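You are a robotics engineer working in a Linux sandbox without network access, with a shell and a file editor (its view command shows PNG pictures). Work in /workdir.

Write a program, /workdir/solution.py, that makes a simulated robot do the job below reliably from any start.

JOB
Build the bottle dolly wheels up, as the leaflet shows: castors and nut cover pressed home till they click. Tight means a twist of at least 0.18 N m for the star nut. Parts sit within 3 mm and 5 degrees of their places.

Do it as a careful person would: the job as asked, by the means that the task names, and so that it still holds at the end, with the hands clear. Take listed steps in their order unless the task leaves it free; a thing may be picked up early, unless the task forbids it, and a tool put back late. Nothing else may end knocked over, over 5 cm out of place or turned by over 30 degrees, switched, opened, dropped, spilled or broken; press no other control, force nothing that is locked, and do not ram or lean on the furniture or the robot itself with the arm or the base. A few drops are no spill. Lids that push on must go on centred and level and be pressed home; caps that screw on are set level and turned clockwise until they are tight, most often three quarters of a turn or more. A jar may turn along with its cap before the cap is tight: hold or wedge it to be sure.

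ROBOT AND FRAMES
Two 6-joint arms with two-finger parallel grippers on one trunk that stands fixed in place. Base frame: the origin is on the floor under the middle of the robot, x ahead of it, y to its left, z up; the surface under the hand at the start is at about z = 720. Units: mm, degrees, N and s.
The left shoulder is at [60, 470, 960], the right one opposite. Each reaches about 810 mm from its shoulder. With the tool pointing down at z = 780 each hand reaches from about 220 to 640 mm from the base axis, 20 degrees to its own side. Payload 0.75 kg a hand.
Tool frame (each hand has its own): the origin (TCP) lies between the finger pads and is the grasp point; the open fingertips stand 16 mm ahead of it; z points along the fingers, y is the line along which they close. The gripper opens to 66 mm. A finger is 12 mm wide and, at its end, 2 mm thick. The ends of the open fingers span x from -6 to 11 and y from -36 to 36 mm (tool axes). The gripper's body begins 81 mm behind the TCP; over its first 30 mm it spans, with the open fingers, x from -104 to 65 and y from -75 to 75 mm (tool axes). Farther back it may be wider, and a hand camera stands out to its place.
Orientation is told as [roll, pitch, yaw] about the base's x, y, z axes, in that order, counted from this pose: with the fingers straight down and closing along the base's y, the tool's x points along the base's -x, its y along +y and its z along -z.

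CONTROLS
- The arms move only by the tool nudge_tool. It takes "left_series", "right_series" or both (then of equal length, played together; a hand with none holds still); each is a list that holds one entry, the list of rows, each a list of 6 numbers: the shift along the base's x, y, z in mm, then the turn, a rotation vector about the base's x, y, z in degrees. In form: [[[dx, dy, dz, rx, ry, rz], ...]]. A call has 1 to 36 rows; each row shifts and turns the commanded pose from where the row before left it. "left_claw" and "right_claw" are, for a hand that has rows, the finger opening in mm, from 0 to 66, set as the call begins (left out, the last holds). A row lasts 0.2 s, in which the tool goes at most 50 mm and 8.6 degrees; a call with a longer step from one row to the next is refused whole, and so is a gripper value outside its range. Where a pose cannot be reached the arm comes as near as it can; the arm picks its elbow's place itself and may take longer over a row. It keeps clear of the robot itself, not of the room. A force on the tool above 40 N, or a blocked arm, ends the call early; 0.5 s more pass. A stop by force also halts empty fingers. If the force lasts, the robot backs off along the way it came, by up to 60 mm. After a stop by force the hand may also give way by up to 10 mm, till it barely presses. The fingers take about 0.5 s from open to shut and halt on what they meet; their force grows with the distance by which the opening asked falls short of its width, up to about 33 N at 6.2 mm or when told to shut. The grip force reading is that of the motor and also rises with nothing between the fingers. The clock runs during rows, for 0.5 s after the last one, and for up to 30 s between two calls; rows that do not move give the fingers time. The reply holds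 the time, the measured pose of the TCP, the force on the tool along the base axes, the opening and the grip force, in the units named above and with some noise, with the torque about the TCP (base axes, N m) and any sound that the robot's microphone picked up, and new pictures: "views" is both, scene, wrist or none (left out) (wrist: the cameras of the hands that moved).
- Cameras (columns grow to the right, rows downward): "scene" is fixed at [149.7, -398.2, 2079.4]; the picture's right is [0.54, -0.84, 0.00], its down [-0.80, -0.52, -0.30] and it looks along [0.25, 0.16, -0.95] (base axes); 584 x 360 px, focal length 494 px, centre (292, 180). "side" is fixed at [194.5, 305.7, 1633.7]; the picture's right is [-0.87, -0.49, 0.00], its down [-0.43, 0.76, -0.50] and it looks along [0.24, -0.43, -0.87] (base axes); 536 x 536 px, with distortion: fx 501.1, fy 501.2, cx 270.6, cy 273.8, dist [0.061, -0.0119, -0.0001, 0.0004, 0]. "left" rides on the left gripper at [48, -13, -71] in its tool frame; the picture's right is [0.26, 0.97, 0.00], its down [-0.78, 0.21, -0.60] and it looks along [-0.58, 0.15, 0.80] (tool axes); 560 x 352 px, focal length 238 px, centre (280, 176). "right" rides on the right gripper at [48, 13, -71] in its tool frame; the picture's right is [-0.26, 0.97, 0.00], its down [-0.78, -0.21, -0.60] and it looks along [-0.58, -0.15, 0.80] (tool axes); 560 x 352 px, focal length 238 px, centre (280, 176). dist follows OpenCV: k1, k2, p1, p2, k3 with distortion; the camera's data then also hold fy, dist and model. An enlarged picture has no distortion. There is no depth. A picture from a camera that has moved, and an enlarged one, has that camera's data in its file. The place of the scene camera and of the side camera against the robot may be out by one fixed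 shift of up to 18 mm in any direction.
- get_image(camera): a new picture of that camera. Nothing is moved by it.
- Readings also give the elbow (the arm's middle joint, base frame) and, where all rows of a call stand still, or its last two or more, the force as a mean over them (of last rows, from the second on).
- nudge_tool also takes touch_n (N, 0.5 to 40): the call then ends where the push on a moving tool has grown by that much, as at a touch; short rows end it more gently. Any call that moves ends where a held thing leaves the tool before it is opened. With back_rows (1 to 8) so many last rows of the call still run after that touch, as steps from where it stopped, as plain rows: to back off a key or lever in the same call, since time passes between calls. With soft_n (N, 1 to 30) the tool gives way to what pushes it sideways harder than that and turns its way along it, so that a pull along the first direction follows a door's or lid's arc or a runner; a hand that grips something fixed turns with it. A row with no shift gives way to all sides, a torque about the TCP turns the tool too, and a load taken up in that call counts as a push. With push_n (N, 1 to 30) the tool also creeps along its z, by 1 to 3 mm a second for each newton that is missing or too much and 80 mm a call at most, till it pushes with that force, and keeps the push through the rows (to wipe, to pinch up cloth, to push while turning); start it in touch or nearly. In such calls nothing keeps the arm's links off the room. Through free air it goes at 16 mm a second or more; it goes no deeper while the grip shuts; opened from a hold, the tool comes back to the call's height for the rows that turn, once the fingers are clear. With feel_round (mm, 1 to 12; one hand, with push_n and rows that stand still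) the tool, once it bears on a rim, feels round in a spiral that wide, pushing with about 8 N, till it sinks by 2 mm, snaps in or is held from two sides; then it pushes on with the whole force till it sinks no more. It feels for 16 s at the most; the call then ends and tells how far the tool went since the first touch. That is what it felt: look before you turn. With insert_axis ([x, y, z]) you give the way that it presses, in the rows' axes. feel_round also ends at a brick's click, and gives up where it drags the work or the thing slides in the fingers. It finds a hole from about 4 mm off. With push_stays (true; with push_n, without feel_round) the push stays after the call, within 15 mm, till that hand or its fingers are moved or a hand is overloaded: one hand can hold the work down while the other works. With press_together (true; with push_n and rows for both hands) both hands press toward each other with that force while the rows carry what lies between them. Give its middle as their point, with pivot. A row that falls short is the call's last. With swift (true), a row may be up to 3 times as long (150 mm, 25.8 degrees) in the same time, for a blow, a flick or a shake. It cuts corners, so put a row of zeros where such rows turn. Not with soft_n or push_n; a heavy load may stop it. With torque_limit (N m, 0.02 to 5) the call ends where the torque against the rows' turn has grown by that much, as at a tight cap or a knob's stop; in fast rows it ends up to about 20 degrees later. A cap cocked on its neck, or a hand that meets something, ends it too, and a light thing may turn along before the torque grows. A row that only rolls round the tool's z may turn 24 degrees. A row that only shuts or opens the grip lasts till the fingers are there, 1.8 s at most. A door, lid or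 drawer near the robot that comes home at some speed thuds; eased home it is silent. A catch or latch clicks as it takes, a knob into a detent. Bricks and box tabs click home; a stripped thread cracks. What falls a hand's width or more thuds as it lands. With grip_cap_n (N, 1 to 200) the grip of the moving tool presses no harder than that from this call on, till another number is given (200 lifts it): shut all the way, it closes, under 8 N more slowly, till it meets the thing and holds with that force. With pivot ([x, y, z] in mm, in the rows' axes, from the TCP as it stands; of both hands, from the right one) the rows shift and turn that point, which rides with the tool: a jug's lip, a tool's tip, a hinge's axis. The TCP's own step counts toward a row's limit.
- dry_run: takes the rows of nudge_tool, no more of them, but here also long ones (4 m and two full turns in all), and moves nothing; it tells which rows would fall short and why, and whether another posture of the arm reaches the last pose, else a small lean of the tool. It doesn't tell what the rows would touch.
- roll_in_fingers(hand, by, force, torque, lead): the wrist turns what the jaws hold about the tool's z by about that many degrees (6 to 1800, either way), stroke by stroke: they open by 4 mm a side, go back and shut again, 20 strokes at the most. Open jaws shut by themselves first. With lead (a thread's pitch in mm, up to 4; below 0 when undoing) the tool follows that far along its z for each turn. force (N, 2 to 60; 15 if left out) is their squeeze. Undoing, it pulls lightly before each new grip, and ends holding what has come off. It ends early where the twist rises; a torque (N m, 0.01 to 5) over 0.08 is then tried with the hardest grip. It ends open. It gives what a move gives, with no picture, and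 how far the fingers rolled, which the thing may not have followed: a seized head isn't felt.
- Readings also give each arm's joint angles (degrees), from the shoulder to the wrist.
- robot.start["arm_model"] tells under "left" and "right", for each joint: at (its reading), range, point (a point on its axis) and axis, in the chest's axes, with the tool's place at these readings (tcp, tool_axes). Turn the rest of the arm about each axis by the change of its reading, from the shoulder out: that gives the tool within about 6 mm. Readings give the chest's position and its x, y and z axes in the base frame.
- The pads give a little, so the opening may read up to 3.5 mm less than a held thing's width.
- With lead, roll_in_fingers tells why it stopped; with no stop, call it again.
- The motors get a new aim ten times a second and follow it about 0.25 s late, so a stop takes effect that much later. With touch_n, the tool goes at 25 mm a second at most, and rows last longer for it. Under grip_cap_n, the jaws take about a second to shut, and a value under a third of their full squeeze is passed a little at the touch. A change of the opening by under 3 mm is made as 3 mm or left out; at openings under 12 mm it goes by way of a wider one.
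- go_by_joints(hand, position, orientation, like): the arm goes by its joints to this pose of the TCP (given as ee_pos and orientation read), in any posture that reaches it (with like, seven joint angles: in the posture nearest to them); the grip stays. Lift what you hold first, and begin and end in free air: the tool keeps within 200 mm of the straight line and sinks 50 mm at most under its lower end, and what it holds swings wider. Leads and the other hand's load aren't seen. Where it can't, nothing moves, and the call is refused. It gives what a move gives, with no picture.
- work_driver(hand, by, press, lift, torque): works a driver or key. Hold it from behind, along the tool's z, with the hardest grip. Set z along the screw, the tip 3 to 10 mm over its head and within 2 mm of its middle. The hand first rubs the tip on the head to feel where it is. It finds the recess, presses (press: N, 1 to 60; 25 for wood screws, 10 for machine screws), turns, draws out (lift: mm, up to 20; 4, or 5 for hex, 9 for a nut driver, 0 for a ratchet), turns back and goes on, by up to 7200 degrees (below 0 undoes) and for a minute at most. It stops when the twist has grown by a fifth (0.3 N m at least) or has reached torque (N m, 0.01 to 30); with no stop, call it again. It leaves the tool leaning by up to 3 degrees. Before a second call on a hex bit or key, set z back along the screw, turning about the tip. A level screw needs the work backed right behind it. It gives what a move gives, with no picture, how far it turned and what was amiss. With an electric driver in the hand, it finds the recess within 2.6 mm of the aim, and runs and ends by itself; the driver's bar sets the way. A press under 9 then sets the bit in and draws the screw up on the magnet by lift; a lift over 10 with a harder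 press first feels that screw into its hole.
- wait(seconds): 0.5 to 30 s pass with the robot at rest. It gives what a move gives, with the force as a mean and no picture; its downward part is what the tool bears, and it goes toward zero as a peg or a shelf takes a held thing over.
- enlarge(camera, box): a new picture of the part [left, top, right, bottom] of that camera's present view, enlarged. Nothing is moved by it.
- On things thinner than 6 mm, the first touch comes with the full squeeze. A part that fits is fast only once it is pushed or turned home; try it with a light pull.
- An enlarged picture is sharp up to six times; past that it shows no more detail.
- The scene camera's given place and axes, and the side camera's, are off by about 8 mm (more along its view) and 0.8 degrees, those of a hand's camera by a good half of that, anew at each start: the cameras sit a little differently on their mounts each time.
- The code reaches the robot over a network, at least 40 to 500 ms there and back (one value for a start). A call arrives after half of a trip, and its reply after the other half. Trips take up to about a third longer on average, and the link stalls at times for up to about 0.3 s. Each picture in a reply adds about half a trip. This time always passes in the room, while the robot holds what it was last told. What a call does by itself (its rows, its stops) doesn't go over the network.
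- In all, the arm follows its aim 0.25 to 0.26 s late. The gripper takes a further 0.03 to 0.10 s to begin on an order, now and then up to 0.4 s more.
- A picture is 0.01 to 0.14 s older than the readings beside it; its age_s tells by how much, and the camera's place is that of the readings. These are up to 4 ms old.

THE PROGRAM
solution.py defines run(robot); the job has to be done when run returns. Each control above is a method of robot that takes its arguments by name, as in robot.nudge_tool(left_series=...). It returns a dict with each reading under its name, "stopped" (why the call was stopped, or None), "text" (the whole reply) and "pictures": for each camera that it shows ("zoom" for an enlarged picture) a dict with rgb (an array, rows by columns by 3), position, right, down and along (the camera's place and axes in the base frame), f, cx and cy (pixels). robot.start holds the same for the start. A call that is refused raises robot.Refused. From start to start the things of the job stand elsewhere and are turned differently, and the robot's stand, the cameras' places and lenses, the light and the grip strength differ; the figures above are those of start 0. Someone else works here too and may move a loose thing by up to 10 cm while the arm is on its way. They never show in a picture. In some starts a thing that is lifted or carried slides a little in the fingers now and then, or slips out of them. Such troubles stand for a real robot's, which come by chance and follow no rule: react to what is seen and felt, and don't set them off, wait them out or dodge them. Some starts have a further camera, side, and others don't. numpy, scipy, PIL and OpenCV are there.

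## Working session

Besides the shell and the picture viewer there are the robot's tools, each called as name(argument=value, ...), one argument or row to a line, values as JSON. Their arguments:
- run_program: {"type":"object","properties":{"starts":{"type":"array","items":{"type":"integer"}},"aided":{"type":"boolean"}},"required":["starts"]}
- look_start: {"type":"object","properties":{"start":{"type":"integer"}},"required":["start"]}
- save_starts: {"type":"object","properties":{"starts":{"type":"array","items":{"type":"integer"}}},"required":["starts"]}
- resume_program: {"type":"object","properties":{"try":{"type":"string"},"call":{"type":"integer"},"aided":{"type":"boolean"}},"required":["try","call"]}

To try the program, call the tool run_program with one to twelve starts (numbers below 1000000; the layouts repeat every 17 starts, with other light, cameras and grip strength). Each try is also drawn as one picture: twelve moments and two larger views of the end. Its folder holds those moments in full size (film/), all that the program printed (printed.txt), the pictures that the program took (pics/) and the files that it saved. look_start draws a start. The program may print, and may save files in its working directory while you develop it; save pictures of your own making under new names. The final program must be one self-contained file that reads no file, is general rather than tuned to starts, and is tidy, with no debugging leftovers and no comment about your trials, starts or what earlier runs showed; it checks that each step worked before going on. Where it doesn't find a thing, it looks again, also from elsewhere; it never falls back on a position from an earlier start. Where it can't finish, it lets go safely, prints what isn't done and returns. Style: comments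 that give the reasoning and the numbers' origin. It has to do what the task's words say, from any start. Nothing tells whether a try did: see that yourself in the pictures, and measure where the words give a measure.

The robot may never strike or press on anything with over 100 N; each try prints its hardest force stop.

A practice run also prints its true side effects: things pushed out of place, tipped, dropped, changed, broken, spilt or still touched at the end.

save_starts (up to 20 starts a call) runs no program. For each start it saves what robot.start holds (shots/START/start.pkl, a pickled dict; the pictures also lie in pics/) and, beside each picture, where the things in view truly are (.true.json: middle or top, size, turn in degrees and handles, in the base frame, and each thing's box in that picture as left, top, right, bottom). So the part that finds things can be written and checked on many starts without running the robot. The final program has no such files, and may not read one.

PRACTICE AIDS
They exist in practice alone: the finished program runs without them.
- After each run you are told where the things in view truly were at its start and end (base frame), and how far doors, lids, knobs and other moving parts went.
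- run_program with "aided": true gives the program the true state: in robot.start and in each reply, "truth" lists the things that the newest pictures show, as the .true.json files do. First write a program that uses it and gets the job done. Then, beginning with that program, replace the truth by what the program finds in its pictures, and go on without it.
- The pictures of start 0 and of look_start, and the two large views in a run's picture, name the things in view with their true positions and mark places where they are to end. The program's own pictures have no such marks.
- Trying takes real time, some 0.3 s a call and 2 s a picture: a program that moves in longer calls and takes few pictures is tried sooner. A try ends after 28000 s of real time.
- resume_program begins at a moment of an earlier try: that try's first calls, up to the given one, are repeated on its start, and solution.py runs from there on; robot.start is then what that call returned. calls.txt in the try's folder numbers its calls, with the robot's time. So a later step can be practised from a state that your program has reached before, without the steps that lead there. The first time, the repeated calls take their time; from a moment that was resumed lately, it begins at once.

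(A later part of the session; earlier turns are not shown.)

```bash
cd /workdir; cat src/e_hand.py src/f_bench.py
```

```text
# ---------------------------------------------------------------------------------------------
# The arms. Link lengths and joint ranges are those of robot.start["arm_model"].
# ---------------------------------------------------------------------------------------------

SHOULDERS = {'left': np.array([60.0, 470.0, 960.0]), 'right': np.array([60.0, -470.0, 960.0])}
LENSES = {'left': np.array([48.1, -12.7, -71.0]), 'right': np.array([48.1, 12.7, -71.0])}  # in the tool's frame
UPPER_ARM, FOREARM_LENGTH, HAND_LENGTH = np.array([60.0, 0.0, 300.0]), 300.0, 199.7
# The ranges less a margin, which also keeps the elbow and the wrist from standing straight.
LOWEST, HIGHEST = np.array([-120, -45, 26, -150, 14, -171]), np.array([120, 67, 150, 150, 120, 171])
# How far each joint trails its aim because of friction, as measured in free air.
PLAY = np.array([0.22, 0.6, 0.45, 0.14, 0.12, 0.3])
STIFFNESS = np.array([60, 265, 227, 10, 37, 10])  # N m per radian


class Setback(Exception):
    """A step did not work; it may be worth another attempt."""


class NoGrip(Setback):
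    """A hand cannot get at a thing as it lies."""


class Lost(Setback):
    """A thing has left the fingers, or is not to be seen near its last place."""

    def __init__(self, thing):
        super().__init__(f'lost track of the {thing.kind.name}')
        self.thing = thing


def forearm(side, q):
    """The forearm's pose, with its origin at the wrist."""
    upper = rz(q[..., 0]) @ ry(q[..., 1])
    lower = upper @ ry(q[..., 2])
    return pose(SHOULDERS[side] + upper @ UPPER_ARM + lower[..., 2] * FOREARM_LENGTH, lower)


def forward(side, q):
    wrist = pose(axes=rz(q[..., 3]) @ ry(q[..., 4]) @ rz(q[..., 5]))
    return forearm(side, q) @ wrist @ pose([0, 0, HAND_LENGTH])


def inverse(side, t):
    """The joint angles, elbow up and wrist bent down, for tool poses. Where a pose is too far,
    the elbow comes out straight, which is outside its range."""
    w = t[..., :3, 3] - t[..., :3, 2] * HAND_LENGTH - SHOULDERS[side]
    upper, kink = np.linalg.norm(UPPER_ARM), np.arctan2(UPPER_ARM[0], UPPER_ARM[2])
    cosine = (np.sum(w * w, -1) - upper ** 2 - FOREARM_LENGTH ** 2) / (2 * upper * FOREARM_LENGTH)
    bend = np.arccos(np.clip(cosine, -1, 1))
    pitch = (np.arctan2(np.hypot(w[..., 0], w[..., 1]), w[..., 2])
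             - np.arctan2(FOREARM_LENGTH * np.sin(bend), upper + FOREARM_LENGTH * np.cos(bend)))
    a, b, c = heading(w), np.degrees(pitch - kink), np.degrees(bend + kink)
    m = np.swapaxes(rz(a) @ ry(b + c), -1, -2) @ t[..., :3, :3]
    return np.stack([a, b, c, heading(m[..., 2]), np.degrees(np.arccos(np.clip(m[..., 2, 2], -1, 1))),
                     heading(m[..., 2, :] * [-1, 1, 1])], -1)


def sag(q):
    """How far its own weight bends the shoulder and the elbow, as measured in free air."""
    upper, lower = np.sin(np.radians([q[1] + 11, q[1] + q[2]]))
    return np.array([0, 0.9 * upper + 0.42 * lower, 0.47 * lower, 0, 0, 0])


def bend(side, q, force):
    """How far beyond a posture the joints must aim for the tool to push with a force there."""
    levers = (forward(side, q + 0.01 * np.eye(6)) - forward(side, q))[:, :3, 3] / np.radians(0.01)
    return np.degrees(levers @ force / 1000 / STIFFNESS)


def strain(q):
    """A cost for postures near the ends of the joints' ranges; infinite beyond them."""
    room = np.minimum(q - LOWEST, HIGHEST - q) / [10, 8, 16, 30, 20, 12]
    return np.where((room > 0).all(-1), np.sum(np.clip(1 - room, 0, 1) ** 2, -1), np.inf)


class Hand:
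    """One arm. q is what its joints read; the true angles are q + offsets, and base is a
    shift that makes it agree with the other arm. aim is the posture that its motors were last
    given, from which the next rows are counted."""

    def __init__(self, robot, side):
        self.robot, self.side = robot, side
        self.offsets, self.base, self.calibrated = np.zeros(6), np.zeros(3), False
        # The thing in the fingers, its pose in the tool's frame, its width between them, and the
        # sort of grip.
        self.load, self.hold, self.girth, self.grips = None, None, 0.0, None
        self.clicked = False  # whether a click was heard since it last reached for a thing
        # The readings and the camera's data tell the tool's place up to 1.2 mm apart, by a fixed bias.
        self.lens, self.bias = dict(robot.start['pictures'][side]), np.zeros(3)
        self.take(robot.start)
        self.bias = camera_pose(self.lens)[:3, 3] - place(self.tool, LENSES[side])
        self.take(robot.start)
        self.mount = self.given_mount = inv(self.tool) @ camera_pose(self.lens)
        self.aim, self.opening = self.q - sag(self.q), self.width

    def take(self, reply):
        """Takes over the readings of a reply."""
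        axes = Rotation.from_euler('xyz', reply[self.side + '_orientation'], degrees=True).as_matrix()
        self.read(pose(reply[self.side + '_ee_pos'] + self.bias, axes @ DOWN_AXES))
        self.width = reply[self.side + '_grip_width']
        self.force = np.array(reply[self.side + '_wrist_force'])
        self.moment = np.array(reply[self.side + '_moment'])
        self.stopped = reply.get('stopped')
        self.clicked |= bool(re.search('heard:.*(snap|click)', reply.get('text', '')))

    def read(self, tool):
        self.q = inverse(self.side, tool)
        if self.load:
            self.load.pose = self.tool @ self.hold

    @property
    def tool(self):
        return self.tool_at(self.q)

    def tool_at(self, q):
        return shifted(forward(self.side, q + self.offsets), self.base)

    def joints(self, tool):
        return inverse(self.side, shifted(tool, -self.base)) - self.offsets

    def strain(self, tool):
        q = self.joints(tool)
        return np.where(q[..., 2] + self.offsets[2] > 22, strain(q), np.inf)

    def play(self, aims, rest=0, opening=None, **options):
        """Sends the motors through these aims, then holds still for some rows. Returns whether
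        all rows ran."""
        poses = forward(self.side, np.array([self.aim, *aims]))
        rows = [np.round(offset(b, a, np.zeros(3)), 4).tolist() for a, b in zip(poses, poses[1:])]
        rows += [[0.0] * 6] * rest
        if opening is not None:
            self.opening = options[self.side + '_claw'] = float(np.clip(opening, 0, 66))
        for first in range(0, len(rows), 36):
            self.take(self.robot.nudge_tool(**{self.side + '_series': [rows[first:first + 36]]}, **options))
            if self.stopped:  # the robot then aims at where the hand is
                self.aim = self.q
                return False
        self.aim = np.array([self.aim, *aims])[-1]
        return True

    def in_rows(self, aims, pace):
        """These aims with as many more between them as keep the rows within pace mm, and within
        the 8.6 degrees that a row may turn."""
        rows = [self.aim]
        for aim in aims:
            last = rows[-1]
            for count in itertools.count(1):
                part = np.linspace(last, aim, count + 1)
                poses = forward(self.side, part)
                turns = Rotation.from_matrix(poses[1:, :3, :3] @ np.swapaxes(poses[:-1, :3, :3], 1, 2))
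                if (np.linalg.norm(np.diff(poses[:, :3, 3], axis=0), axis=1).max() <= pace
                        and np.degrees(turns.magnitude().max()) <= min(8.4, 2 + pace / 3)):
                    break
            rows += list(part[1:])
        return rows[1:]

    def follow(self, path, pace=45.0, rest=0, opening=None):
        """Goes through these postures in free air, aiming off by each joint's sag and play."""
        aims, last, lead = [], self.q, np.clip((self.aim + sag(self.q) - self.q) / PLAY, -1, 1)
        for q in path:
            lead = np.clip(lead + (q - last) / 0.15, -1, 1)
            aims.append(q - sag(q) + lead * PLAY)
            last = q
        self.check(self.play(self.in_rows(aims, pace), rest, opening))
        # In free air the true aim is near the reading, even where the robot could not follow a row.
        self.aim = np.clip(self.aim, *(self.q - sag(self.q) + side * (3 * PLAY + 0.5) for side in (-1, 1)))

    def check(self, completed):
        if self.load and self.width < self.girth - 6:
            thing, self.load = self.load, None
            raise Lost(thing)
        if not completed:
            raise Setback(f'the {self.side} hand was stopped: {self.stopped}')

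    def straight(self, tool, step=25.0):
        """The postures along a straight line from here to a pose."""
        change = offset(tool, self.tool, np.zeros(3))
        count = int(max(np.linalg.norm(change[:3]) / step, np.linalg.norm(change[3:]) / 7)) + 1
        return [self.joints(moved(self.tool, change * k / count, np.zeros(3))) for k in range(1, count + 1)]

    def shift(self, *steps, pace=8.0, rest=1, **options):
        """Shifts the aim without turning it. Against something, each mm gives about a newton."""
        poses, at = [], forward(self.side, self.aim)
        for step in steps:
            count = int(np.linalg.norm(step) / pace) + 1
            poses += [shifted(at, np.multiply(step, k / count)) for k in range(1, count + 1)]
            at = poses[-1]
        return self.play(inverse(self.side, np.array(poses)), rest, **options)

    def relax(self):
        """Aims at where the hand is, so that it neither pushes nor jumps when it lets go."""
        self.play(self.in_rows([self.q - sag(self.q)], 8.0), 1)

    def press(self, tools, push, pace=6.0, **options):
        """Goes through poses at which something holds the tool up, pushing down with a force.
        Aiming the tool deeper would also tilt it, as the shoulder gives more than the wrist; so
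        each joint aims ahead by its own share."""
        aims = [q - sag(q) + bend(self.side, q, -push * UP) for q in self.joints(np.array(tools))]
        return self.play(self.in_rows(aims, pace), 2, **options)

    def axes_of_approach(self, tool, way):
        """Sideways, outward from the shoulder, and way itself, bent a little if that spares
        the elbow from dragging."""
        outward = unit(forearm(self.side, self.joints(tool))[:3, 3] - SHOULDERS[self.side])
        if abs(way @ outward) < 0.1:
            way = unit(way - outward * (way @ outward))
        return np.array([unit(np.cross(outward, way)), unit(outward - way * (way @ outward)), way])

    def run_up(self, aim, axes):
        """Backs off and comes up to an aim. The swerve leaves the waist and the elbow free of
        tension, and the straight part takes up the shoulder's play."""
        stops = [shifted(aim, np.dot([swerve, swerve, -back], axes))
                 for back, swerve in ((22, -5), (22, -5), (16, 1.5), (12, 1.5), (8, 0), (4, 0), (0, 0))]
        first, *others = inverse(self.side, np.array(stops))
        self.check(self.play([*self.in_rows([first], 25.0), *others]))

    def line_up(self, tool, way, distance, point=(0, 0, 0), within=0.5):
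        """Gets ready to move a point of the tool into this pose, along way, from a distance.
        Returns the step that then remains.

        Friction lets the hand stop some mm off, and swallows small corrections or even reverses
        them. But the same run-up gives the same miss; so the hand repeats its run-up, aiming off
        by the last miss."""
        axes = self.axes_of_approach(tool, way)
        start = shifted(tool, -axes[2] * distance)
        goal = self.joints(start)
        lead = np.clip((goal - self.joints(shifted(start, -8 * axes[2]))) / PLAY, -1, 1) * PLAY
        aim, gain = forward(self.side, goal - sag(goal) + lead), 1.0
        for attempt in range(8):
            self.run_up(aim, axes)
            miss = offset(start, self.tool, point)
            if attempt < 2 and np.linalg.norm(miss[3:]) > 0.9:  # turns go in steps of over half a degree
                aim = moved(aim, miss, point)
            elif np.all(np.abs(axes[:2] @ miss[:3]) < np.array([1, 1.8]) * within * (1 + attempt / 6)):
                break
            else:  # run-ups scatter by 0.4 mm, so later misses count for less
                aim, gain = shifted(aim, gain * miss[:3]), max(0.4, 0.6 * gain)
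        if abs(axes[2] @ miss[:3]) < 1.5:  # what was learnt here also serves the next moves
            self.aim = self.aim + 0.7 * (self.q - sag(self.q) + lead - self.aim)
        return axes[2] * (axes[2] @ offset(tool, self.tool, point)[:3])

    def grip(self, opening, **options):
        self.play([], 1, opening, **options)

    def fingers(self, tool=None, opening=None):
        tool, opening = self.tool if tool is None else tool, self.width if opening is None else opening
        return [(finger, tool @ pose([0, side * opening / 2, 0])) for finger, side in zip(FINGERS, (1, -1))]

    def body(self, q):
        return [(PALM, self.tool_at(q)), (FOREARM, shifted(forearm(self.side, q + self.offsets), self.base))]

    def picture(self, points):
        """A picture from this hand's camera, enlarged about these points. Its data tell the
        present pose."""
        data = enlarged(self.robot, self.side, self.lens, self.tool @ self.mount, points)
        self.read(camera_pose(data) @ inv(self.given_mount))
        return Picture(data, self.tool @ self.mount, self.fingers())


def enlarged(robot, name, lens, camera, points):
    """The part of a camera's view that holds these points. Enlarged pictures are free of
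    distortion and stay sharp up to six times."""
    size, v = np.array(lens['rgb'].shape[1::-1], float), place(inv(camera), points)
    pixels = np.clip(v[:, :2] / np.maximum(v[:, 2:], 5) * lens['f'] + [lens['cx'], lens['cy']], 0, size)
    half = size / 2 * np.clip(np.max(np.ptp(pixels, axis=0) / size), 1 / 6, 1)
    middle = np.clip((pixels.min(0) + pixels.max(0)) / 2, half, size - half)
    reply = robot.enlarge(camera=name, box=np.r_[middle - half, middle + half].round(1).tolist())
    return dict(reply['pictures']['zoom'], white=lens.get('white'))


# ---------------------------------------------------------------------------------------------
# The bench: what is known to be where, and moving the hands among it.
# ---------------------------------------------------------------------------------------------

PARKED = {'left': np.array([40.0, -25, 115, 0, 80, 0]), 'right': np.array([-40.0, -25, 115, 0, 80, 0])}
ROOM = 20.0  # kept free in travel, where the hand lags and cuts corners


class Thing:
    def __init__(self, kind, where):
        self.kind, self.shape, self.pose = kind, kind.shape, where
        self.source = where  # from where it was last picked up
        self.stray = False  # whether it has fallen or been moved, and may lie in the way
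        self.failed = []  # grips that did not work on it

    @property
    def centre(self):
        return place(self.pose, self.shape.centre)

    @property
    def tilt(self):
        return angle_between(self.pose[:3, 2], UP)

    @property
    def at_rest(self):
        """The pose, levelled if the thing can only stand on the table."""
        if self.kind in (TRAY, RACK, HUB) or self.kind.name == 'dolly':
            return pose([*self.pose[:2, 3], TABLE], rz(heading(self.pose[:3, 0])))
        return self.pose

    def surround(self, reach):
        """Points that span the thing and this much round it."""
        corners = box((-reach, reach), (-reach, reach), (0,))
        return (place(self.pose, self.shape.hull)[:, None] + corners).reshape(-1, 3)


def cheapest(costs, count):
    """The indices of the lowest costs, without infinite ones."""
    return np.argsort(costs, None)[:min(count, np.isfinite(costs).sum())]


def travel_time(a, b):
    """Roughly, in seconds: the wrist turns by 42 degrees a second, the big joints by 25."""
    return np.max(np.abs(a - b) / [25, 25, 30, 42, 42, 42], -1)


class Bench:
    def __init__(self, robot):
        self.robot = robot
        self.left, self.right = Hand(robot, 'left'), Hand(robot, 'right')
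        self.things = []
        self.wall, self.first_x = None, None  # the leaflet's pose, and how far off the hub was found
        # Until the parts are known, the hands keep above the tallest: a castor in its block.
        self.floor = TABLE + 78

    def other(self, hand):
        return self.left if hand is self.right else self.right

    def all(self, kind):
        return [thing for thing in self.things if thing.kind is kind]

    def obstacles(self, hand, ignore=()):
        other = self.other(hand)
        fixed = [(ROBOT_DECK, pose())] + ([] if self.wall is None else [(WALL, self.wall)])
        return ([(t.shape, t.pose) for t in self.things if t is not hand.load and t not in ignore]
                + fixed + other.fingers() + other.body(other.q))

    def gap(self, parts, obstacles, limit=ROOM):
        """The least distance of these (shape, pose) pairs from the table and the obstacles."""
        points = np.vstack([place(where, shape.skin) for shape, where in parts])
        limit = min(limit, points[:, 2].min() - self.floor)
        for shape, where in obstacles:
            if any(np.linalg.norm(place(at, part.centre) - place(where, shape.centre))
                   < part.radius + shape.radius + limit for part, at in parts):
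                limit = shape.distance(place(inv(where), points), limit)
        return limit

    def room(self, hand, q, opening=None, ignore=(), loaded=True):
        tool = hand.tool_at(q)
        parts = hand.fingers(tool, opening) + hand.body(q)
        if loaded and hand.load:
            parts.append((hand.load.shape, tool @ hand.hold))
        return self.gap(parts, self.obstacles(hand, ignore))

    def passes(self, hand, stops, opening, room):
        """Whether the way through these postures has so much room, except near its tight ends."""
        path = np.vstack([np.linspace(a, b, int(travel_time(a, b) * 10) + 2)[1:] for a, b in zip(stops, stops[1:])])
        tips = hand.tool_at(path)[:, :3, 3]
        needed = np.full(len(path), room - 0.1)
        for end in (stops[0], stops[-1]):
            away = np.linalg.norm(tips - hand.tool_at(end)[:3, 3], axis=1)
            needed = np.minimum(needed, self.room(hand, end, opening) - 2 + away * room / 100)
        return all(self.room(hand, q, opening) >= least for q, least in zip(path, needed))

    def detours(self, hand, goal):
        def raised(q, height, ahead=0):
            tool = hand.tool_at(q)
            inward = unit((SHOULDERS[hand.side] - tool[:3, 3]) * [1, 1, 0])
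            ways = [shifted(tool, height * (UP + share * inward) + [ahead, 0, 0]) for share in (0, 0.3, 0.7)]
            return [hand.joints(way) for way in ways if np.isfinite(hand.strain(way))][:1]

        yield []
        for height, ahead in ((30, 0), (70, 0), (30, 40), (130, 0), (90, 70), (200, 0)):
            up, down = raised(hand.q, height, ahead), raised(goal, height, ahead)
            yield from (up, down, up + down)
        yield raised(hand.q, 100) + [PARKED[hand.side]] + raised(goal, 100)

    def go(self, hand, goal, rest=0, opening=None):
        """Takes a hand to a posture by the shortest way that is free; slowly, if it is tight."""
        widest = max(hand.width, opening or 0)
        for room, pace in ((ROOM, 45), (ROOM / 3, 15)):
            for stops in self.detours(hand, goal):
                if self.passes(hand, [hand.q, *stops, goal], widest, room):
                    return hand.follow([*stops, goal], pace, rest, opening)
        raise Setback(f'the {hand.side} hand has no free way')

    def park(self, *hands):
        for hand in hands:
            if travel_time(hand.q, PARKED[hand.side]) > 0.2:
                self.go(hand, PARKED[hand.side])
```

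```bash
cd /workdir; cat src/g_look.py src/h_calibrate.py
```

```text
# ---------------------------------------------------------------------------------------------
# Looking for things: first with the scene camera, then closely with a hand's.
# ---------------------------------------------------------------------------------------------

# The tool's turns that are tried for a look. What lies ahead on the tool's axis shows between the
# fingertips.
VIEW_AXES = np.array([rz(yaw) @ ry(lean) @ rx(roll) @ DOWN_AXES for yaw in range(-180, 180, 15)
                      for lean in range(-48, 37, 12) for roll in range(-30, 31, 15)])
# Doubts about a pose, along and about the base's axes: of a thing that may lie anyhow, and of one
# that stands flat.
LOOSE, STANDING = np.array([10, 10, 6, 10, 10, 15.0]), np.array([10, 10, 3, 1, 1, 15.0])
# Squares (x, y, reach) that cover the table as far as the hands can get.
FIELD = [(x, y, 135) for y in (-530, -260, 10, 280) for x in (340, 610)]
# The share of a thing's edges that must be in view to find it, and to follow it from a known pose.
LEAST_SEEN, GLIMPSE = 0.25, 0.02


def convincing(sighting, least_seen=LEAST_SEEN, bar=0.78):
    """Right fits bear out some 75 % of the edges, wrong ones 55 % at the most."""
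    return sighting.edges + sighting.colour / 4 > bar and sighting.colour > 0.3 and sighting.seen > least_seen


class Lookout(Bench):
    def __init__(self, robot):
        super().__init__(robot)
        self.lens = dict(robot.start['pictures']['scene'])
        self.scene = camera_pose(self.lens)

    def overhead(self, points):
        """A picture from the scene camera, enlarged about these points."""
        data = enlarged(self.robot, 'scene', self.lens, self.scene, points)
        hands = [part for hand in (self.left, self.right) for part in hand.body(hand.q) + hand.fingers()]
        return Picture(data, self.scene, hands + [(ROBOT_DECK, pose())])

    def in_the_way(self, picture, centre, radius, subject=None):
        """The known things that may hide some of a ball from the camera, and the other hand."""
        eye = picture.pose[:3, 3]
        farther = max(self.left, self.right, key=lambda hand: np.linalg.norm((hand.tool @ hand.mount)[:3, 3] - eye))
        return [(shape, where) for shape, where in [(t.shape, t.pose) for t in self.things if t is not subject]
                + farther.fingers() + farther.body(farther.q) + [(ROBOT_DECK, pose())]
                if np.linalg.norm(np.cross(place(where, shape.centre) - centre, unit(eye - centre))) < shape.radius + radius]

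    def vacant(self, shape, where, subject=None):
        """Whether a shape could be there, without being in the table or in a known thing."""
        core = place(where, thinned(shape.skin - 2 * shape.skin_normals, 200))
        near = [t for t in self.things if t is not subject and t.kind not in (TRAY, RACK)
                and np.linalg.norm(t.centre - place(where, shape.centre)) < t.shape.radius + shape.radius]
        return (core[:, 2].min() > TABLE - 6
                and all(np.mean(t.shape.depth(place(inv(t.pose), core)) > 0) < 0.15 for t in near))

    def explained(self, picture, point):
        """Whether what the picture shows at a point is a known part, before or behind it."""
        eye = picture.pose[:3, 3]
        beyond = point + 60 * unit(point - eye)
        return any(t.shape.hides(place(inv(t.pose), eye), place(inv(t.pose), [beyond]))[0]
                   for t in self.things if t.kind not in (TRAY, RACK))

    def examine(self, picture, shape, guesses, spread, subject=None, capture=4.0, free=False, least_seen=LEAST_SEEN):
        """The best fit from some guessed poses; with free, of those clear of all other things."""
        def best_of(starts, capture, best):
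            for where in starts:
                view = picture.behind(self.in_the_way(picture, place(where, shape.centre), shape.radius, subject))
                sighting = fit(view, shape, where, spread, capture=capture)
                if (sighting.score > best.score and sighting.seen > least_seen
                        and (not free or self.vacant(shape, sighting.pose, subject))):
                    best = sighting
            return best

        found = best_of(guesses, capture, Sighting(pose()))
        if shape is CASTOR.shape and found.edges > 0.5:
            # Seen from behind, only a few close and parallel edges tell a castor's turn about its
            # axle. The fit may have caught the wrong ones, which puts it off by steps of 3 degrees.
            turns = [found.pose @ turned(pose(), (0, turn, 0), AXLE) for turn in (-7, -3.5, 3.5, 7)]
            found = best_of(turns, 0, found)
        if shape is ARM.shape and free and found.edges > 0.4:
            # Only its ends tell which way round an arm lies, and which way up.
            found = best_of([found.pose @ turned(pose(), 180 * axis, (0, 0, 16.1)) for axis in np.eye(3)], capture, found)
        return found

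    def doubt(self, picture, kind, stances):
        """The scene camera is too far off to tell a thing's height, or a slight tilt."""
        loose = kind is CASTOR or any(s[2, 2] < 0.99 for s in stances)
        distant = [1, 1, 0.1, 1, 1, 1] if loose else [1, 1, 0.1, 0.05, 0.05, 1]
        return (LOOSE if loose else STANDING) * (distant if picture.pose is self.scene else 1)

    def identify(self, picture, thing, reach, stances):
        """Searches round a thing's place for it, in all these stances."""
        shape, spread, guesses = thing.shape, self.doubt(picture, thing.kind, stances), []
        capture = [6, 6, 6, 20, 20, 20 if shape.radius < 50 else 5]  # from how far off a fit gets there
        for _, where in sweep(picture, shape, stances, thing.centre, reach, 3)[:200]:
            apart = (offset(where, guess, shape.centre) for guess in guesses)
            if (len(guesses) < 8 and all(np.linalg.norm(a / capture) > 1 for a in apart)
                    and self.vacant(shape, where, thing)):
                guesses.append(where)
        best = self.examine(picture, shape, guesses, spread, thing, free=True)
        for _ in range(3 * (spread[3] > 1)):  # a fair fit may lie beside a good one
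            if 0.42 < best.edges < 0.68:
                guesses = [moved(best.pose, np.r_[0, 0, 0, turn], shape.centre)
                           for turn in np.vstack([np.eye(3), -np.eye(3)]) * 14]
                best = max(best, self.examine(picture, shape, guesses, spread, thing, free=True),
                           key=lambda s: s.score)
        return best

    def recognise(self, picture, thing, reach, rare):
        """Rare stances come last, as some have so few edges that they fit too easily."""
        best = self.identify(picture, thing, reach, thing.kind.usual)
        if rare and thing.kind.rare and not convincing(best):
            best = max(best, self.identify(picture, thing, reach, thing.kind.rare), key=lambda s: s.score)
        return best

    def spot(self, eye, kind, square, wanted, rare=False):
        """Up to so many new things of a kind in a square (x, y, reach), in pictures from an eye.
        A wide picture only proposes places; a close picture of each decides."""
        centre, reach = np.array([*square[:2], TABLE + 20]), square[2]
        around = reach + kind.shape.radius
        picture = eye(centre + box((-around, around), (-around, around), (0,)))
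        found, tried, stances = [], [], kind.usual + kind.rare * rare
        few = stances if len(stances) < 200 else stances[:24] + stances[24::5]
        for score, where in sweep(picture, kind.shape, few, centre, reach, wanted + 3):
            thing = Thing(kind, where)
            if score < 0.4 or len(found) == wanted or len(tried) == wanted + 4:
                break
            if (thing.centre[0] > 180 and all(np.linalg.norm(thing.centre - t) > 25 for t in tried)
                    and self.vacant(kind.shape, where) and not self.explained(picture, thing.centre)):
                tried.append(thing.centre)
                sighting = self.recognise(eye(thing.surround(30)), thing, 25, rare)
                if convincing(sighting, 0.45):
                    thing.pose = sighting.pose
                    found.append(thing)
                    self.things.append(thing)
        return found

    def locate(self, hand, thing, thorough=False):
        """Corrects a thing's pose from where the hand is, and returns whether it was found. It
        is expected at its last place, but it may have turned, or someone may have moved it by up
        to 10 cm. A small share of something as big as the dolly is enough to follow it."""
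        kind, picture, guess = thing.kind, hand.picture(thing.surround(15)), thing.at_rest
        spread = LOOSE if thing.tilt > 5 or kind is CASTOR else STANDING
        least_seen = LEAST_SEEN if thing.shape.radius < 80 else 4 * GLIMPSE
        best = self.examine(picture, thing.shape, [guess], spread, thing, least_seen=least_seen)
        held = thing is self.other(hand).load
        as_it_lay = [turned(guess, turn * UP, thing.centre) for turn in ([0] if held else range(-36, 37, 6))]
        for reach, anyhow in ((20, False), (20, not held), (110, not held)):
            if convincing(best, least_seen) and not (thorough and reach == 20):
                break
            picture = picture if reach == 20 else hand.picture(thing.surround(reach))
            found = (self.recognise(picture, thing, reach, thorough and reach == 20) if anyhow
                     else self.identify(picture, thing, reach, as_it_lay))
            best = max(best, found, key=lambda s: s.score)
        if convincing(best, least_seen):
            thing.pose = kind.nearest_twin(best.pose, thing.pose)
        return convincing(best, least_seen)

    def locate_neighbours(self, hand, thing, correction):
        """Corrects the poses of what the fingers have to miss when they go for a thing. They may
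        need the same correction as the thing itself did."""
        picture = hand.picture(thing.surround(70))
        for other in self.things:
            if other is not thing and other.shape.distance(place(inv(other.pose), [thing.centre]), 70) < 70:
                tray = other.kind in (TRAY, RACK)
                guesses = [other.at_rest]
                if 2 < np.linalg.norm(correction) < 20:
                    guesses.append(shifted(other.at_rest, correction))
                spread = (4, 4, 1, 0.1, 0.1, 1) if tray else (3,) * 6
                sighting = self.examine(picture, other.shape, guesses, spread, other, least_seen=0.12 if tray else LEAST_SEEN)
                if convincing(sighting) or tray and sighting.edges > 0.5:
                    other.pose = sighting.pose

    def inspect(self, hand, thing, thorough=False):
        """Goes to look at a thing, if need be from two sides, and returns whether it was found."""
        first, before = None, thing.centre
        for _ in range(2):
            self.view(hand, thing.centre, 60 + 0.7 * thing.shape.radius, first)
            if self.locate(hand, thing, thorough):
                self.locate_neighbours(hand, thing, (thing.centre - before) * [1, 1, 0])
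                return True
            first = hand.q
        return False

    def nearer_hand(self, point):
        return self.left if point[1] > 0 and self.left.calibrated else self.right

    def search(self, kind, wanted, likely):
        """Looks for things of a kind till so many are known: in the likely squares and then all
        over the table, with the scene camera and then with the hands' cameras."""
        everywhere = sorted(FIELD, key=lambda square: np.hypot(*np.subtract(square[:2], likely[0][:2])))
        for squares, by_hand in itertools.product((likely, everywhere), (False, True)):
            for square in squares:
                missing = wanted - len(self.all(kind))
                if missing <= 0:
                    return
                hand = self.nearer_hand(square)
                if by_hand:
                    self.park(self.other(hand))
                    try:
                        self.view(hand, np.array([*square[:2], TABLE]), 300)
                    except Setback:
                        continue
                else:
                    self.park(self.left, self.right)
                self.spot(hand.picture if by_hand else self.overhead, kind, square, missing, by_hand or squares is everywhere)
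        if len(self.all(kind)) < wanted:
            raise Setback(f'a {kind.name} is nowhere in sight')

    def viewpoints(self, hand, point, back):
        """Postures for a look at a point from about back mm ahead of the fingers, the best first:
        steep, unstrained, near at hand, and with nothing in the line of sight."""
        backs = np.repeat([back, 1.5 * back, 2.2 * back], len(VIEW_AXES))
        axes = np.tile(VIEW_AXES, (3, 1, 1))
        # The free view spans 30 degrees, from along the tool's axis to the fingertips.
        aside = LENSES[hand.side][0] - np.tan(np.radians(15)) * (backs - LENSES[hand.side][2])
        tools = pose(point - backs[:, None] * axes[:, :, 2] - aside[:, None] * axes[:, :, 0], axes)
        postures, eyes = hand.joints(tools), (tools @ hand.mount)[:, :3, 3]
        costs = (hand.strain(tools) + (angle_between(eyes - point, UP) / 25) ** 2
                 + 0.4 * travel_time(postures, hand.q) + 3 * (backs / back - 1))
        for k in cheapest(costs, 300):
            if self.room(hand, postures[k], 66) >= ROOM:
                yield postures[k]

    def view(self, hand, point, back, unlike=None):
        """Takes a hand where it sees a point, from another side than from the posture unlike."""
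        for q in self.viewpoints(hand, point, back):
            if unlike is None or angle_between(*((hand.tool_at(p) @ hand.mount)[:3, 3] - point for p in (q, unlike))) > 20:
                return self.go(hand, q, 2, None if hand.load else 66)
        raise Setback(f'the {hand.side} hand cannot get a view')


# ---------------------------------------------------------------------------------------------
# Calibration. The joints read up to 4 degrees wrong, each by a constant amount, and the cameras
# sit a few mm off. Both follow from looking at the hub from several postures.
# ---------------------------------------------------------------------------------------------

class Calibration:
    """Unknown are six joint offsets, the camera's shift and turn on its mount, and the hub's
    x, y, z and yaw."""

    DOUBT = np.array([2.5] * 6 + [5] * 3 + [0.5] * 3 + [200, 200, 2.5, 60])
    NOISE = np.repeat([0.3, 0.1], 3)  # what this model leaves unexplained in a sighting

    def __init__(self, hand, hub):
        self.hand = hand
        self.prior = np.r_[np.zeros(12), hub[:2, 3], TABLE, heading(hub[:3, 0])]
        self.guess, self.covariance = self.prior, np.diag(self.DOUBT ** 2)
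        self.reads, self.seen, self.weights, self.tints, self.misfit = [], [], [], [], 0.0

    @property
    def hub(self):
        return pose(self.guess[12:15], rz(self.guess[15]))

    def mount(self, guess):
        return self.hand.given_mount @ pose(guess[6:9], rot(guess[9:12]))

    def misses(self, guess, reads, seen):
        hubs = forward(self.hand.side, reads + guess[:6]) @ self.mount(guess) @ seen
        return np.c_[(hubs[:, :3, :3] - np.eye(3)) @ HUB.shape.centre + hubs[:, :3, 3] - guess[12:15],
                     rotvec(hubs[:, :3, :3] @ rz(-guess[15]))]

    def add(self, picture, sighting):
        self.reads.append(self.hand.q)
        self.tints.append(picture.tint(HUB.shape, sighting.pose))
        self.seen.append(inv(picture.pose) @ HUB.nearest_twin(sighting.pose, self.hub))
        covariance = np.linalg.inv(sighting.information) + np.diag(self.NOISE ** 2)
        self.weights.append(np.linalg.cholesky(np.linalg.inv(covariance)).T)
        reads, seen, weights = np.array(self.reads), np.array(self.seen), np.array(self.weights)
        result = least_squares(lambda guess: np.r_[(weights @ self.misses(guess, reads, seen)[..., None]).ravel(),
                                                   (guess - self.prior) / self.DOUBT], self.guess)
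        self.guess, self.covariance = result.x, np.linalg.inv(result.jac.T @ result.jac)
        self.misfit = np.sqrt(np.mean(result.fun ** 2))
        self.hand.offsets, self.hand.mount = self.guess[:6].copy(), self.mount(self.guess)

    def telling_postures(self):
        """Postures that look at the hub, in the order of how much they would tell for their time."""
        axes = np.tile(VIEW_AXES, (3, 1, 1))
        backs = np.repeat([105, 150, 210], len(VIEW_AXES))
        tools = pose(place(self.hub, HUB.shape.centre) - backs[:, None] * axes[:, :, 2], axes)
        # The first looks keep higher, as the hand may yet be 40 mm lower than it reads.
        lowest = TABLE + (150 if len(self.reads) < 3 else 118)
        tools = tools[(self.hand.strain(tools) < 0.5) & (tools[:, 2, 3] > lowest)]
        reads, seen = self.hand.joints(tools), inv(tools @ self.hand.mount) @ self.hub
        slopes = np.stack([self.misses(self.guess + 0.01 * step, reads, seen) for step in np.eye(16)], -1)
        slopes = (slopes - self.misses(self.guess, reads, seen)[..., None]) / 0.01 / (2 * self.NOISE[:, None])
        gain = np.linalg.slogdet(np.eye(6) + slopes @ self.covariance @ np.swapaxes(slopes, 1, 2))[1]
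        slant = angle_between((tools @ self.hand.mount)[:, :3, 3] - self.hub[:3, 3], UP)
        cost = 0.25 * travel_time(reads, self.hand.q) + (np.maximum(slant - 25, 0) / 15) ** 2 + 2 * strain(reads)
        return reads[np.argsort(cost - gain)]


class Surveyor(Lookout):
    def spot_hub(self):
        """The hub's pose as the scene camera sees it, with the hands out of its way."""
        self.park(self.left, self.right)
        squares = [(*hub.centre[:2], 20) for hub in self.all(HUB)] + [(430, -40, 240), (430, -40, 400)]
        self.things = [thing for thing in self.things if thing.kind is not HUB]
        for square in squares:
            for hub in self.spot(self.overhead, HUB, square, 1):
                self.lens['white'] = self.overhead(hub.surround(5)).tint(HUB.shape, hub.pose)
                return hub.pose
        raise Setback('the hub is not in sight')

    def sight_hub(self, hand, calibration):
        hub, = self.all(HUB)
        hub.pose = calibration.hub
        for reach, slack in ((20, 0), (45, 28), (150, 42))[len(calibration.reads) < 3:]:
            picture = hand.picture(hub.surround(reach))
            guesses = [found for height in range(-slack, slack + 1, 14) for found in sweep(
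                picture, HUB.shape, [shifted(s, height * UP) for s in HUB.usual], hub.centre, reach, 1)[:2]]
            guesses = [where for _, where in sorted(guesses, key=lambda found: -found[0])[:3]]
            sighting = self.examine(picture, HUB.shape, guesses, (30, 30, 30, 8, 8, 8), hub, 6)
            if convincing(sighting):
                return calibration.add(picture, sighting)

    def calibrate(self, hand):
        """Calibrates a hand, and makes it agree with the scene camera about the hub. The first
        hand then sets the scene camera's place, and the scene camera that of the second."""
        before = self.spot_hub()
        if self.wall is None:
            self.first_x, self.wall = before[0, 3], pose([before[0, 3] + 150, -250, TABLE])
        hand.offsets, hand.base, hand.mount = np.zeros(6), np.zeros(3), hand.given_mount
        calibration, visited = Calibration(hand, before), []
        while len(calibration.reads) < 9 and len(visited) < 14 and calibration.misfit < 4:
            fresh = (q for q in calibration.telling_postures()[:400] if all(travel_time(q, v) > 0.3 for v in visited))
            goal = next((q for q in fresh if self.room(hand, q, 66) >= ROOM), None)
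            if goal is None:
                break
            visited.append(goal)
            self.go(hand, goal, 3, 66)
            self.sight_hub(hand, calibration)
        after = HUB.nearest_twin(self.spot_hub(), calibration.hub)
        if np.linalg.norm(after[:2, 3] - before[:2, 3]) > 3:
            raise Setback('the hub was moved while the hand looked at it')
        if len(calibration.reads) < 6 or calibration.misfit > 2.5:
            raise Setback(f'the looks of the {hand.side} hand at the hub do not agree')
        hand.lens['white'], hand.calibrated = np.median(calibration.tints, 0), True
        twist = wrap(heading(after[:3, 0]) - heading(calibration.hub[:3, 0]))
        hand.offsets[0] += twist
        hand.base = UP * (TABLE - calibration.hub[2, 3])
        seen = shifted(turned(calibration.hub, twist * UP, SHOULDERS[hand.side]), hand.base)
        if hand is self.right:
            self.scene = shifted(self.scene, seen[:3, 3] - after[:3, 3])
            self.all(HUB)[0].pose = seen
        else:
            hand.base += (after[:3, 3] - seen[:3, 3]) * [1, 1, 0]
```

```bash
cd /workdir; cat src/i_handle.py
```

```text
# ---------------------------------------------------------------------------------------------
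# Picking up and putting down.
# ---------------------------------------------------------------------------------------------

class Grips:
    """Ways to hold a part: the tool's poses in the part's frame and what each costs, with the
    part's width between the fingers and their opening on the way there."""

    def __init__(self, girth, opening, choices):
        self.girth, self.opening = girth, opening
        self.tools, self.costs = (np.array(column) for column in zip(*choices))

    def bite(self):
        """The space that the fingertips sweep as they close."""
        return Shape([(box((-6, 6), (-self.opening / 2, self.opening / 2), (8, 16)), 'dark')], spacing=1.0)

    def only(self, choices):
        return Grips(self.girth, self.opening, choices)


def backed(tool, distance):
    return tool @ pose([0, 0, -distance])


def from_above(point, turn, lean=0, roll=0):
    """With lean below 0 the fingers point away from the camera's side."""
    return pose(point, rz(turn) @ ry(lean) @ rx(roll) @ DOWN_AXES)


def by_the_middle(heights, turns, leans, rolls=(0,)):
    """Grips with the fingertips, which stand 16 mm ahead of the tool's point, at the first of these
    heights or, for want of room, at a later one."""
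    return [(backed(from_above((0, 0, height + 5 + abs(lean) / 14), turn, lean, roll), 11),
             (lean / 15) ** 2 + (roll / 6) ** 2 + 1.5 * k)
            for k, height in enumerate(heights) for turn in turns for lean in leans for roll in rolls]


BY_STUD = Grips(13, 40, by_the_middle((30,), range(0, 360, 15), range(-40, 41, 8)))
BY_BOSS = Grips(37.4, 56, by_the_middle((6,), range(0, 360, 15), range(-30, 31, 6)))
BY_FLANGE = Grips(45, 60, by_the_middle((2, 5, 7.5), range(0, 360, 12), range(-48, 49, 6), (0, -8, 8)))
UPRIGHT = Grips(45, 62, by_the_middle((1,), range(0, 360, 5), (0,)))
BY_RIM = Grips(28, 42, by_the_middle((2, 4.5), range(0, 360, 15), range(-36, 37, 6)))
BY_SIDES = Grips(30, 44, [(from_above((x, 0, 23), 180, lean), (lean / 20) ** 2 + (x + 5) / 30)
                          for x in (-5, 7, 20) for lean in range(-30, 11, 5)])
BY_WAIST = Grips(30, 44, [(from_above((0, 0, 23), turn, lean), (lean / 20) ** 2)
                          for turn in (0, 180) for lean in range(-30, 31, 10)])
# Leaning across an arm holds it by its edges, which will do for carrying it.
ANYHOW = Grips(30, 48, [(from_above((x, 0, 23 + 0.3 * abs(roll)), turn, lean, roll),
                         (lean / 25) ** 2 + (roll / 10) ** 2 + abs(x) / 25)
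                        for x in (-25, 0, 25) for turn in (0, 180) for lean in range(-40, 41, 10)
                        for roll in range(-36, 37, 6)])
# The wheel is on the far side from the camera, which would else see nothing of the fork.
BY_EARS = Grips(27.8, 48, [(from_above((4, 0, 43), 0, lean), (lean / 15) ** 2) for lean in range(-25, 26, 5)])
# The gripper leans away from the wheel, if at all, to leave room there for the other hand.
BY_STEM = Grips(11, 28, [(pose((0, 0, 5), rz(around) @ ry(90)) @ backed(from_above((0, 0, 0), turn, side * lean), short),
                          (lean / 20) ** 2 + (short - 5) / 5)
                         for around in range(0, 360, 10) for turn, side in ((0, 1), (180, -1))
                         for lean in (0, 15, 30) for short in (5, 9, 12)])
# These only do for carrying a fallen castor: on the ears, on the fork's edges and across the wheel.
ROUGH = [Grips(27.8, 40, [(pose(point, ry(around)) @ backed(from_above((0, 0, 0), turn), short), (short - 5) / 6)
                          for point in ((3, 0, 36), AXLE) for around in range(-135, 136, 15)
                          for turn in (0, 180) for short in (5, 11)]),
         Grips(25.8, 38, [(pose((0.8, 0, 25), rx(side * 90) @ ry(around)) @ backed(from_above((0, 0, 0), turn, lean), short),
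                           (short - 10) / 5 + (around / 20) ** 2)
                          for side in (1, -1) for around in (-20, 0, 20) for turn in (90, 270)
                          for lean in range(-45, 46, 15) for short in (10, 16, 22)]),
         Grips(40, 51, [(pose(AXLE, rx(side * 90)) @ backed(from_above((0, 0, 0), turn + aside, lean, roll), short),
                         1 + (short - 10) / 4 + (roll / 15) ** 2 + (aside / 60) ** 2)
                        for side in (1, -1) for turn in (90, 270) for aside in range(-60, 61, 15)
                        for lean in range(-45, 46, 15) for roll in (-12, 0, 12) for short in (10, 14)])]
# For pressing with the fingertips, which stand TIP_GAP over the part: on the cover's top, and astride
# the wheel so that it cannot roll away.
TIP_GAP = 5.0
ON_TOP = {COVER: Grips(14, 14, [(from_above((0, 0, 26 + TIP_GAP), turn), 0) for turn in range(0, 360, 15)]),
          CASTOR: Grips(18, 18, [(from_above((AXLE[0], 0, 86 + TIP_GAP), turn), 0) for turn in (90, 270)])}


class Handler(Surveyor):
    def clear_at(self, hand, tool, openings, ignore=(), extra=()):
        """The room for the gripper at a pose and on its way in."""
        obstacles = self.obstacles(hand, ignore) + list(extra)
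        return min(self.gap(hand.fingers(backed(tool, back), opening) + hand.body(hand.joints(backed(tool, back))),
                            obstacles, 6) for back, opening in itertools.product((0, 15, 35), openings))

    def choose(self, hand, thing, grips, targets=None):
        """The best of these grips on a thing with which it can be taken to one of the targets
        (poses for the thing), as (cost, tool in the thing's frame); None if there is none."""
        tools = thing.pose @ grips.tools
        costs = (grips.costs + hand.strain(tools) + hand.strain(backed(tools, 55))
                 + 0.1 * travel_time(hand.joints(tools), hand.q) + (angle_between(tools[:, :3, 2], -UP) / 45) ** 4)
        # A quick test against the table and the robot's deck spares most of the full ones.
        body = np.vstack([place(at, thinned(shape.skin, 150)) for shape, at in hand.fingers(pose(), grips.opening) + [(PALM, pose())]])
        points = body @ np.swapaxes(tools[:, :3, :3], 1, 2) + tools[:, None, :3, 3]
        inside = [((points > solid.min(0)) & (points < solid.max(0))).all(2) for solid in ROBOT_DECK.corners]
        costs[np.any(inside + [points[..., 2] < TABLE], (0, 2))] = np.inf
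        for failed in thing.failed:
            costs += 3 * np.exp(-np.sum((grips.tools - failed) ** 2 * [4, 4, 4, 0.01], (1, 2)))
        if targets is not None:
            ends = np.array(targets)[None] @ grips.tools[:, None]
            later = (hand.strain(ends) + hand.strain(shifted(ends, 50 * UP))
                     + 0.1 * travel_time(hand.joints(ends), hand.joints(tools)[:, None]))
            costs = costs + later.min(1)
        obstacles, best = self.obstacles(hand), None
        trays = [(tray.shape, tray.pose) for tray in self.all(TRAY) + self.all(RACK)]
        for k in cheapest(costs, 400):
            if best and costs[k] > best[0]:
                break
            # A tray's thin rim must not get between the fingers, which would take the tray along.
            room = self.gap([(grips.bite, tools[k])], trays, 4)
            if room <= 1 or self.gap(hand.fingers(tools[k], grips.opening) + [(PALM, tools[k])], obstacles, 2) <= 1:
                continue
            room = min(room, self.clear_at(hand, tools[k], [grips.opening]),
                       self.clear_at(hand, tools[k], [grips.girth], [thing]))
            cost = costs[k] + (4 - min(room, 4)) ** 2 / 3
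            if room > 1 and (best is None or cost < best[0]) and (targets is None or any(
                    self.clear_at(hand, ends[k, j], [grips.girth + 12], [thing]) > 1 for j in cheapest(later[k], 6))):
                best = cost, grips.tools[k]
        return best

    def usable(self, hand, thing, grips):
        """Those of the grips that a hand can take on a thing as it lies, if any, with their costs there."""
        choices = [self.choose(hand, thing, grips.only([one])) for one in zip(grips.tools, grips.costs)]
        choices = [choice for choice in choices if choice]
        return grips.only([(tool, cost - min(c for c, _ in choices)) for cost, tool in choices]) if choices else grips

    def reach_for(self, hand, thing, grips, grip):
        """Brings the open fingers round a thing, after a last look at it from just before."""
        skin = place(inv(grip), thing.shape.skin)
        mouth = max(20 - skin[(np.abs(skin[:, :2]) < [14, 40]).all(1), 2].min(), 3)
        self.go(hand, hand.joints(backed(thing.pose @ grip, max(55, mouth + 10))), 2, grips.opening)
        before = thing.pose
        if not self.locate(hand, thing):
            raise Lost(thing)
        if np.linalg.norm(offset(thing.pose, before, grip[:3, 3]) / [8, 8, 8, 8, 8, 8]) > 1:
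            raise Setback(f'the {thing.kind.name} was not where it had been')
        tool, hand.clicked = thing.pose @ grip, False
        hand.check(hand.shift(hand.line_up(tool, tool[:3, 2], mouth, within=1.0)))
        miss = tool[:3, 3] - hand.tool[:3, 3]
        if np.linalg.norm(miss) > 6:
            hand.shift(-tool[:3, 2] * mouth)
            raise Setback(f'the fingers did not get round the {thing.kind.name}')
        if miss @ tool[:3, 2] > 1:
            hand.check(hand.shift(tool[:3, 2] * (miss @ tool[:3, 2])))

    def close_on(self, hand, thing, grips, grip):
        """The pads draw the part into their middle and square it to them."""
        hold = inv(hand.tool) @ thing.pose
        hand.grip(0)
        if not -5 < hand.width - grips.girth < 6:
            hand.grip(grips.opening)
            hand.shift(-hand.tool[:3, 2] * 40)
            raise Setback(f'the fingers did not get hold of the {thing.kind.name}')
        hold = moved(hold, offset(inv(grip), hold, grip[:3, 3]) * [0, 1, 0, 1, 0, 1], grip[:3, 3])
        hand.load, hand.hold, hand.girth, hand.grips = thing, hold, hand.width, grips

    def measure_hold(self, hand):
        """Finds how the load sits in the fingers, which shift it as they close and may let it slide.
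        As it must be there, a lower bar will do: the dark parts show few edges from so near, and
        glare may hide the colour."""
        thing, picture = hand.load, hand.picture(hand.load.surround(6))
        slips = np.vstack([np.eye(6), -np.eye(6)])[::2] * [7, 7, 7, 12, 12, 12]
        best = Sighting(thing.pose)
        for steps in ([np.zeros(6)], slips):
            guesses = [hand.tool @ moved(hand.hold, step, place(inv(hand.hold), (0, 0, 0))) for step in steps]
            best = max(best, self.examine(picture, thing.shape, guesses, (3, 3, 3, 4, 4, 4), thing, 4),
                       key=lambda sighting: sighting.score - 0.02 * (sighting is not best))
            if convincing(best):
                break
        found = best.edges + max(best.colour, 0.5) / 4 > 0.68
        if found:
            thing.pose, hand.hold = best.pose, inv(hand.tool) @ best.pose
        return found

    def grasp(self, hand, things, grips, targets=None):
        """Looks at whichever of the things is the easiest to take to one of the targets, and shuts
        the fingers on it."""
        for thing in things[:1] if len(things) == 1 else self.by_ease(hand, things, grips, targets):
            if not self.inspect(hand, thing):
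                raise Lost(thing)
            choice = self.choose(hand, thing, grips, targets)
            if choice:
                thing.source = thing.pose
                thing.failed.append(choice[1])
                self.reach_for(hand, thing, grips, choice[1])
                self.close_on(hand, thing, grips, choice[1])
                thing.failed.clear()
                return
        raise NoGrip(f'the {hand.side} hand finds no grip on the {things[0].kind.name}')

    def by_ease(self, hand, things, grips, targets):
        choices = [(self.choose(hand, thing, grips, targets), thing) for thing in things]
        return [thing for _, thing in sorted((c for c in choices if c[0]), key=lambda c: c[0][0] - 9 * c[1].stray)]

    def lift(self, hand, height=40):
        """Lifts the load straight up, and then if need be out from under the robot's deck."""
        start = hand.tool
        ends = [hand.joints(shifted(start, (ahead, 0, height))) for ahead in (0, 20, 40)]
        deck = [self.gap([(hand.load.shape, hand.tool_at(q) @ hand.hold)], [(ROBOT_DECK, pose())], 12) for q in ends]
        hand.follow(hand.straight(shifted(start, min(height, 24) * UP), 8) + [ends[np.argmax(deck)]], pace=10, rest=1)
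        self.measure_hold(hand)

    def let_go(self, hand, back=45):
        hand.relax()
        opening, hand.load = hand.girth + 16, None
        hand.grip(opening)
        hand.follow(hand.straight(backed(hand.tool, back), 10), pace=15, rest=1)

    def meeting(self, giver, taker, grips):
        """Where the giver should hold its load, and by which of the grips the taker should get it
        there. Both hands point down as far as they can, and keep low in case it falls."""
        turns = Rotation.random(4000, random_state=0).as_matrix()
        easy = np.argsort(grips.costs)[:3]
        pointing = np.array([inv(giver.hold)[:3, 2], grips.tools[easy[0], :3, 2]])
        turns = turns[((turns @ pointing.T)[:, 2] < -0.35).all(1)]
        places = box(range(270, 480, 50), range(-160, 161, 40), range(810, 980, 40))
        poses = pose(places[:, None], turns).reshape(-1, 4, 4)
        tools = poses @ inv(giver.hold)
        costs = giver.strain(tools) + giver.strain(backed(tools, 45)) + (poses[:, 2, 3] - TABLE) / 120
        poses, tools, costs = (column[np.isfinite(costs)] for column in (poses, tools, costs))
        takes = poses[:, None] @ grips.tools[easy]
        costs = costs[:, None] + grips.costs[easy] + taker.strain(takes) + taker.strain(backed(takes, 70))
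        for k, j in zip(*np.unravel_index(cheapest(costs, 200), costs.shape)):
            q, after = giver.joints(tools[k]), giver.body(giver.joints(tools[k])) + giver.fingers(tools[k])
            if (self.room(giver, q) >= ROOM and self.room(taker, taker.joints(takes[k, j]), grips.opening) >= ROOM
                    and self.clear_at(taker, takes[k, j], [grips.opening, grips.girth], [giver.load], after) > 2):
                return q, grips.tools[easy[j]]
        raise Setback('the hands cannot meet')

    def hand_over(self, giver, grips, target):
        """Passes the load to the other hand, by one of the grips with which that gets to the target."""
        taker, thing, ends = self.other(giver), giver.load, target @ grips.tools
        later = 2 * (taker.strain(ends) + taker.strain(shifted(ends, 50 * UP)))
        self.park(taker)
        posture, grip = self.meeting(giver, taker, grips.only(zip(grips.tools, grips.costs + later)))
        self.go(giver, posture, 2)
        # The arms may disagree by some mm up here, so the taker goes by its own looks.
        self.go(taker, taker.joints(backed(thing.pose @ grip, 75)), 2, grips.opening)
        if not self.locate(taker, thing):
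            giver.grip(0)
            giver.check(True)
            raise Setback(f'the {thing.kind.name} is not to be seen in the {giver.side} hand')
        self.reach_for(taker, thing, grips, grip)
        self.close_on(taker, thing, grips, grip)
        giver.load = None
        self.let_go(giver)
        self.park(giver)

    def put_down(self, hand, targets):
        """Sets the load on the table or a tray, at the handiest of the targets."""
        thing, tools = hand.load, np.reshape(targets, (-1, 4, 4)) @ inv(hand.hold)
        costs = hand.strain(tools) + hand.strain(shifted(tools, 40 * UP)) + 0.1 * travel_time(hand.joints(tools), hand.q)
        best = next((k for k in cheapest(costs, 40) if self.clear_at(hand, tools[k], [hand.girth + 12]) > -2), None)
        if best is None:
            raise Setback(f'there is no room to put down the {thing.kind.name}')
        self.go(hand, hand.joints(shifted(tools[best], 30 * UP)))
        hand.check(hand.shift(hand.line_up(shifted(tools[best], -3 * UP), -UP, 9, within=2.0), pace=3))
        self.let_go(hand)
        thing.pose = pose([*thing.pose[:2, 3], targets[best][2, 3]], targets[best][:3, :3])

    def drag(self, hand, thing, grips):
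        """With the fingertips on its top, draws a thing out of a corner to where it can be gripped."""
        start, tips, options = thing.pose, ON_TOP[thing.kind], []
        for step in prism(circle(18, step=30)[1:], 0, 0)[:12]:
            thing.pose = shifted(start, step)
            options += [(choice[0], tuple(step)) for choice in [self.choose(hand, thing, grips)] if choice]
        thing.pose = start
        choice = self.choose(hand, thing, tips)
        if not options or not choice:
            raise NoGrip(f'the {thing.kind.name} cannot be got at')
        self.reach_for(hand, thing, tips, choice[1])
        hand.shift(-TIP_GAP * UP, pace=2.5)
        tool, step = hand.tool, np.array(min(options)[1])
        hand.check(hand.press([shifted(tool, share * step) for share in (0, 0.5, 1)], 6, pace=3))
        thing.pose = shifted(thing.pose, (hand.tool - tool)[:3, 3] * [1, 1, 0])
        hand.relax()
        hand.follow(hand.straight(backed(hand.tool, 40), 10), pace=15, rest=1)

    def move(self, hand, things, grips, targets):
        """Takes one of the things, or the one already held, to one of the targets."""
        if not hand.load:
            self.park(self.other(hand))
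            self.grasp(hand, things, grips, targets)
            self.lift(hand)
        self.put_down(hand, targets)
```

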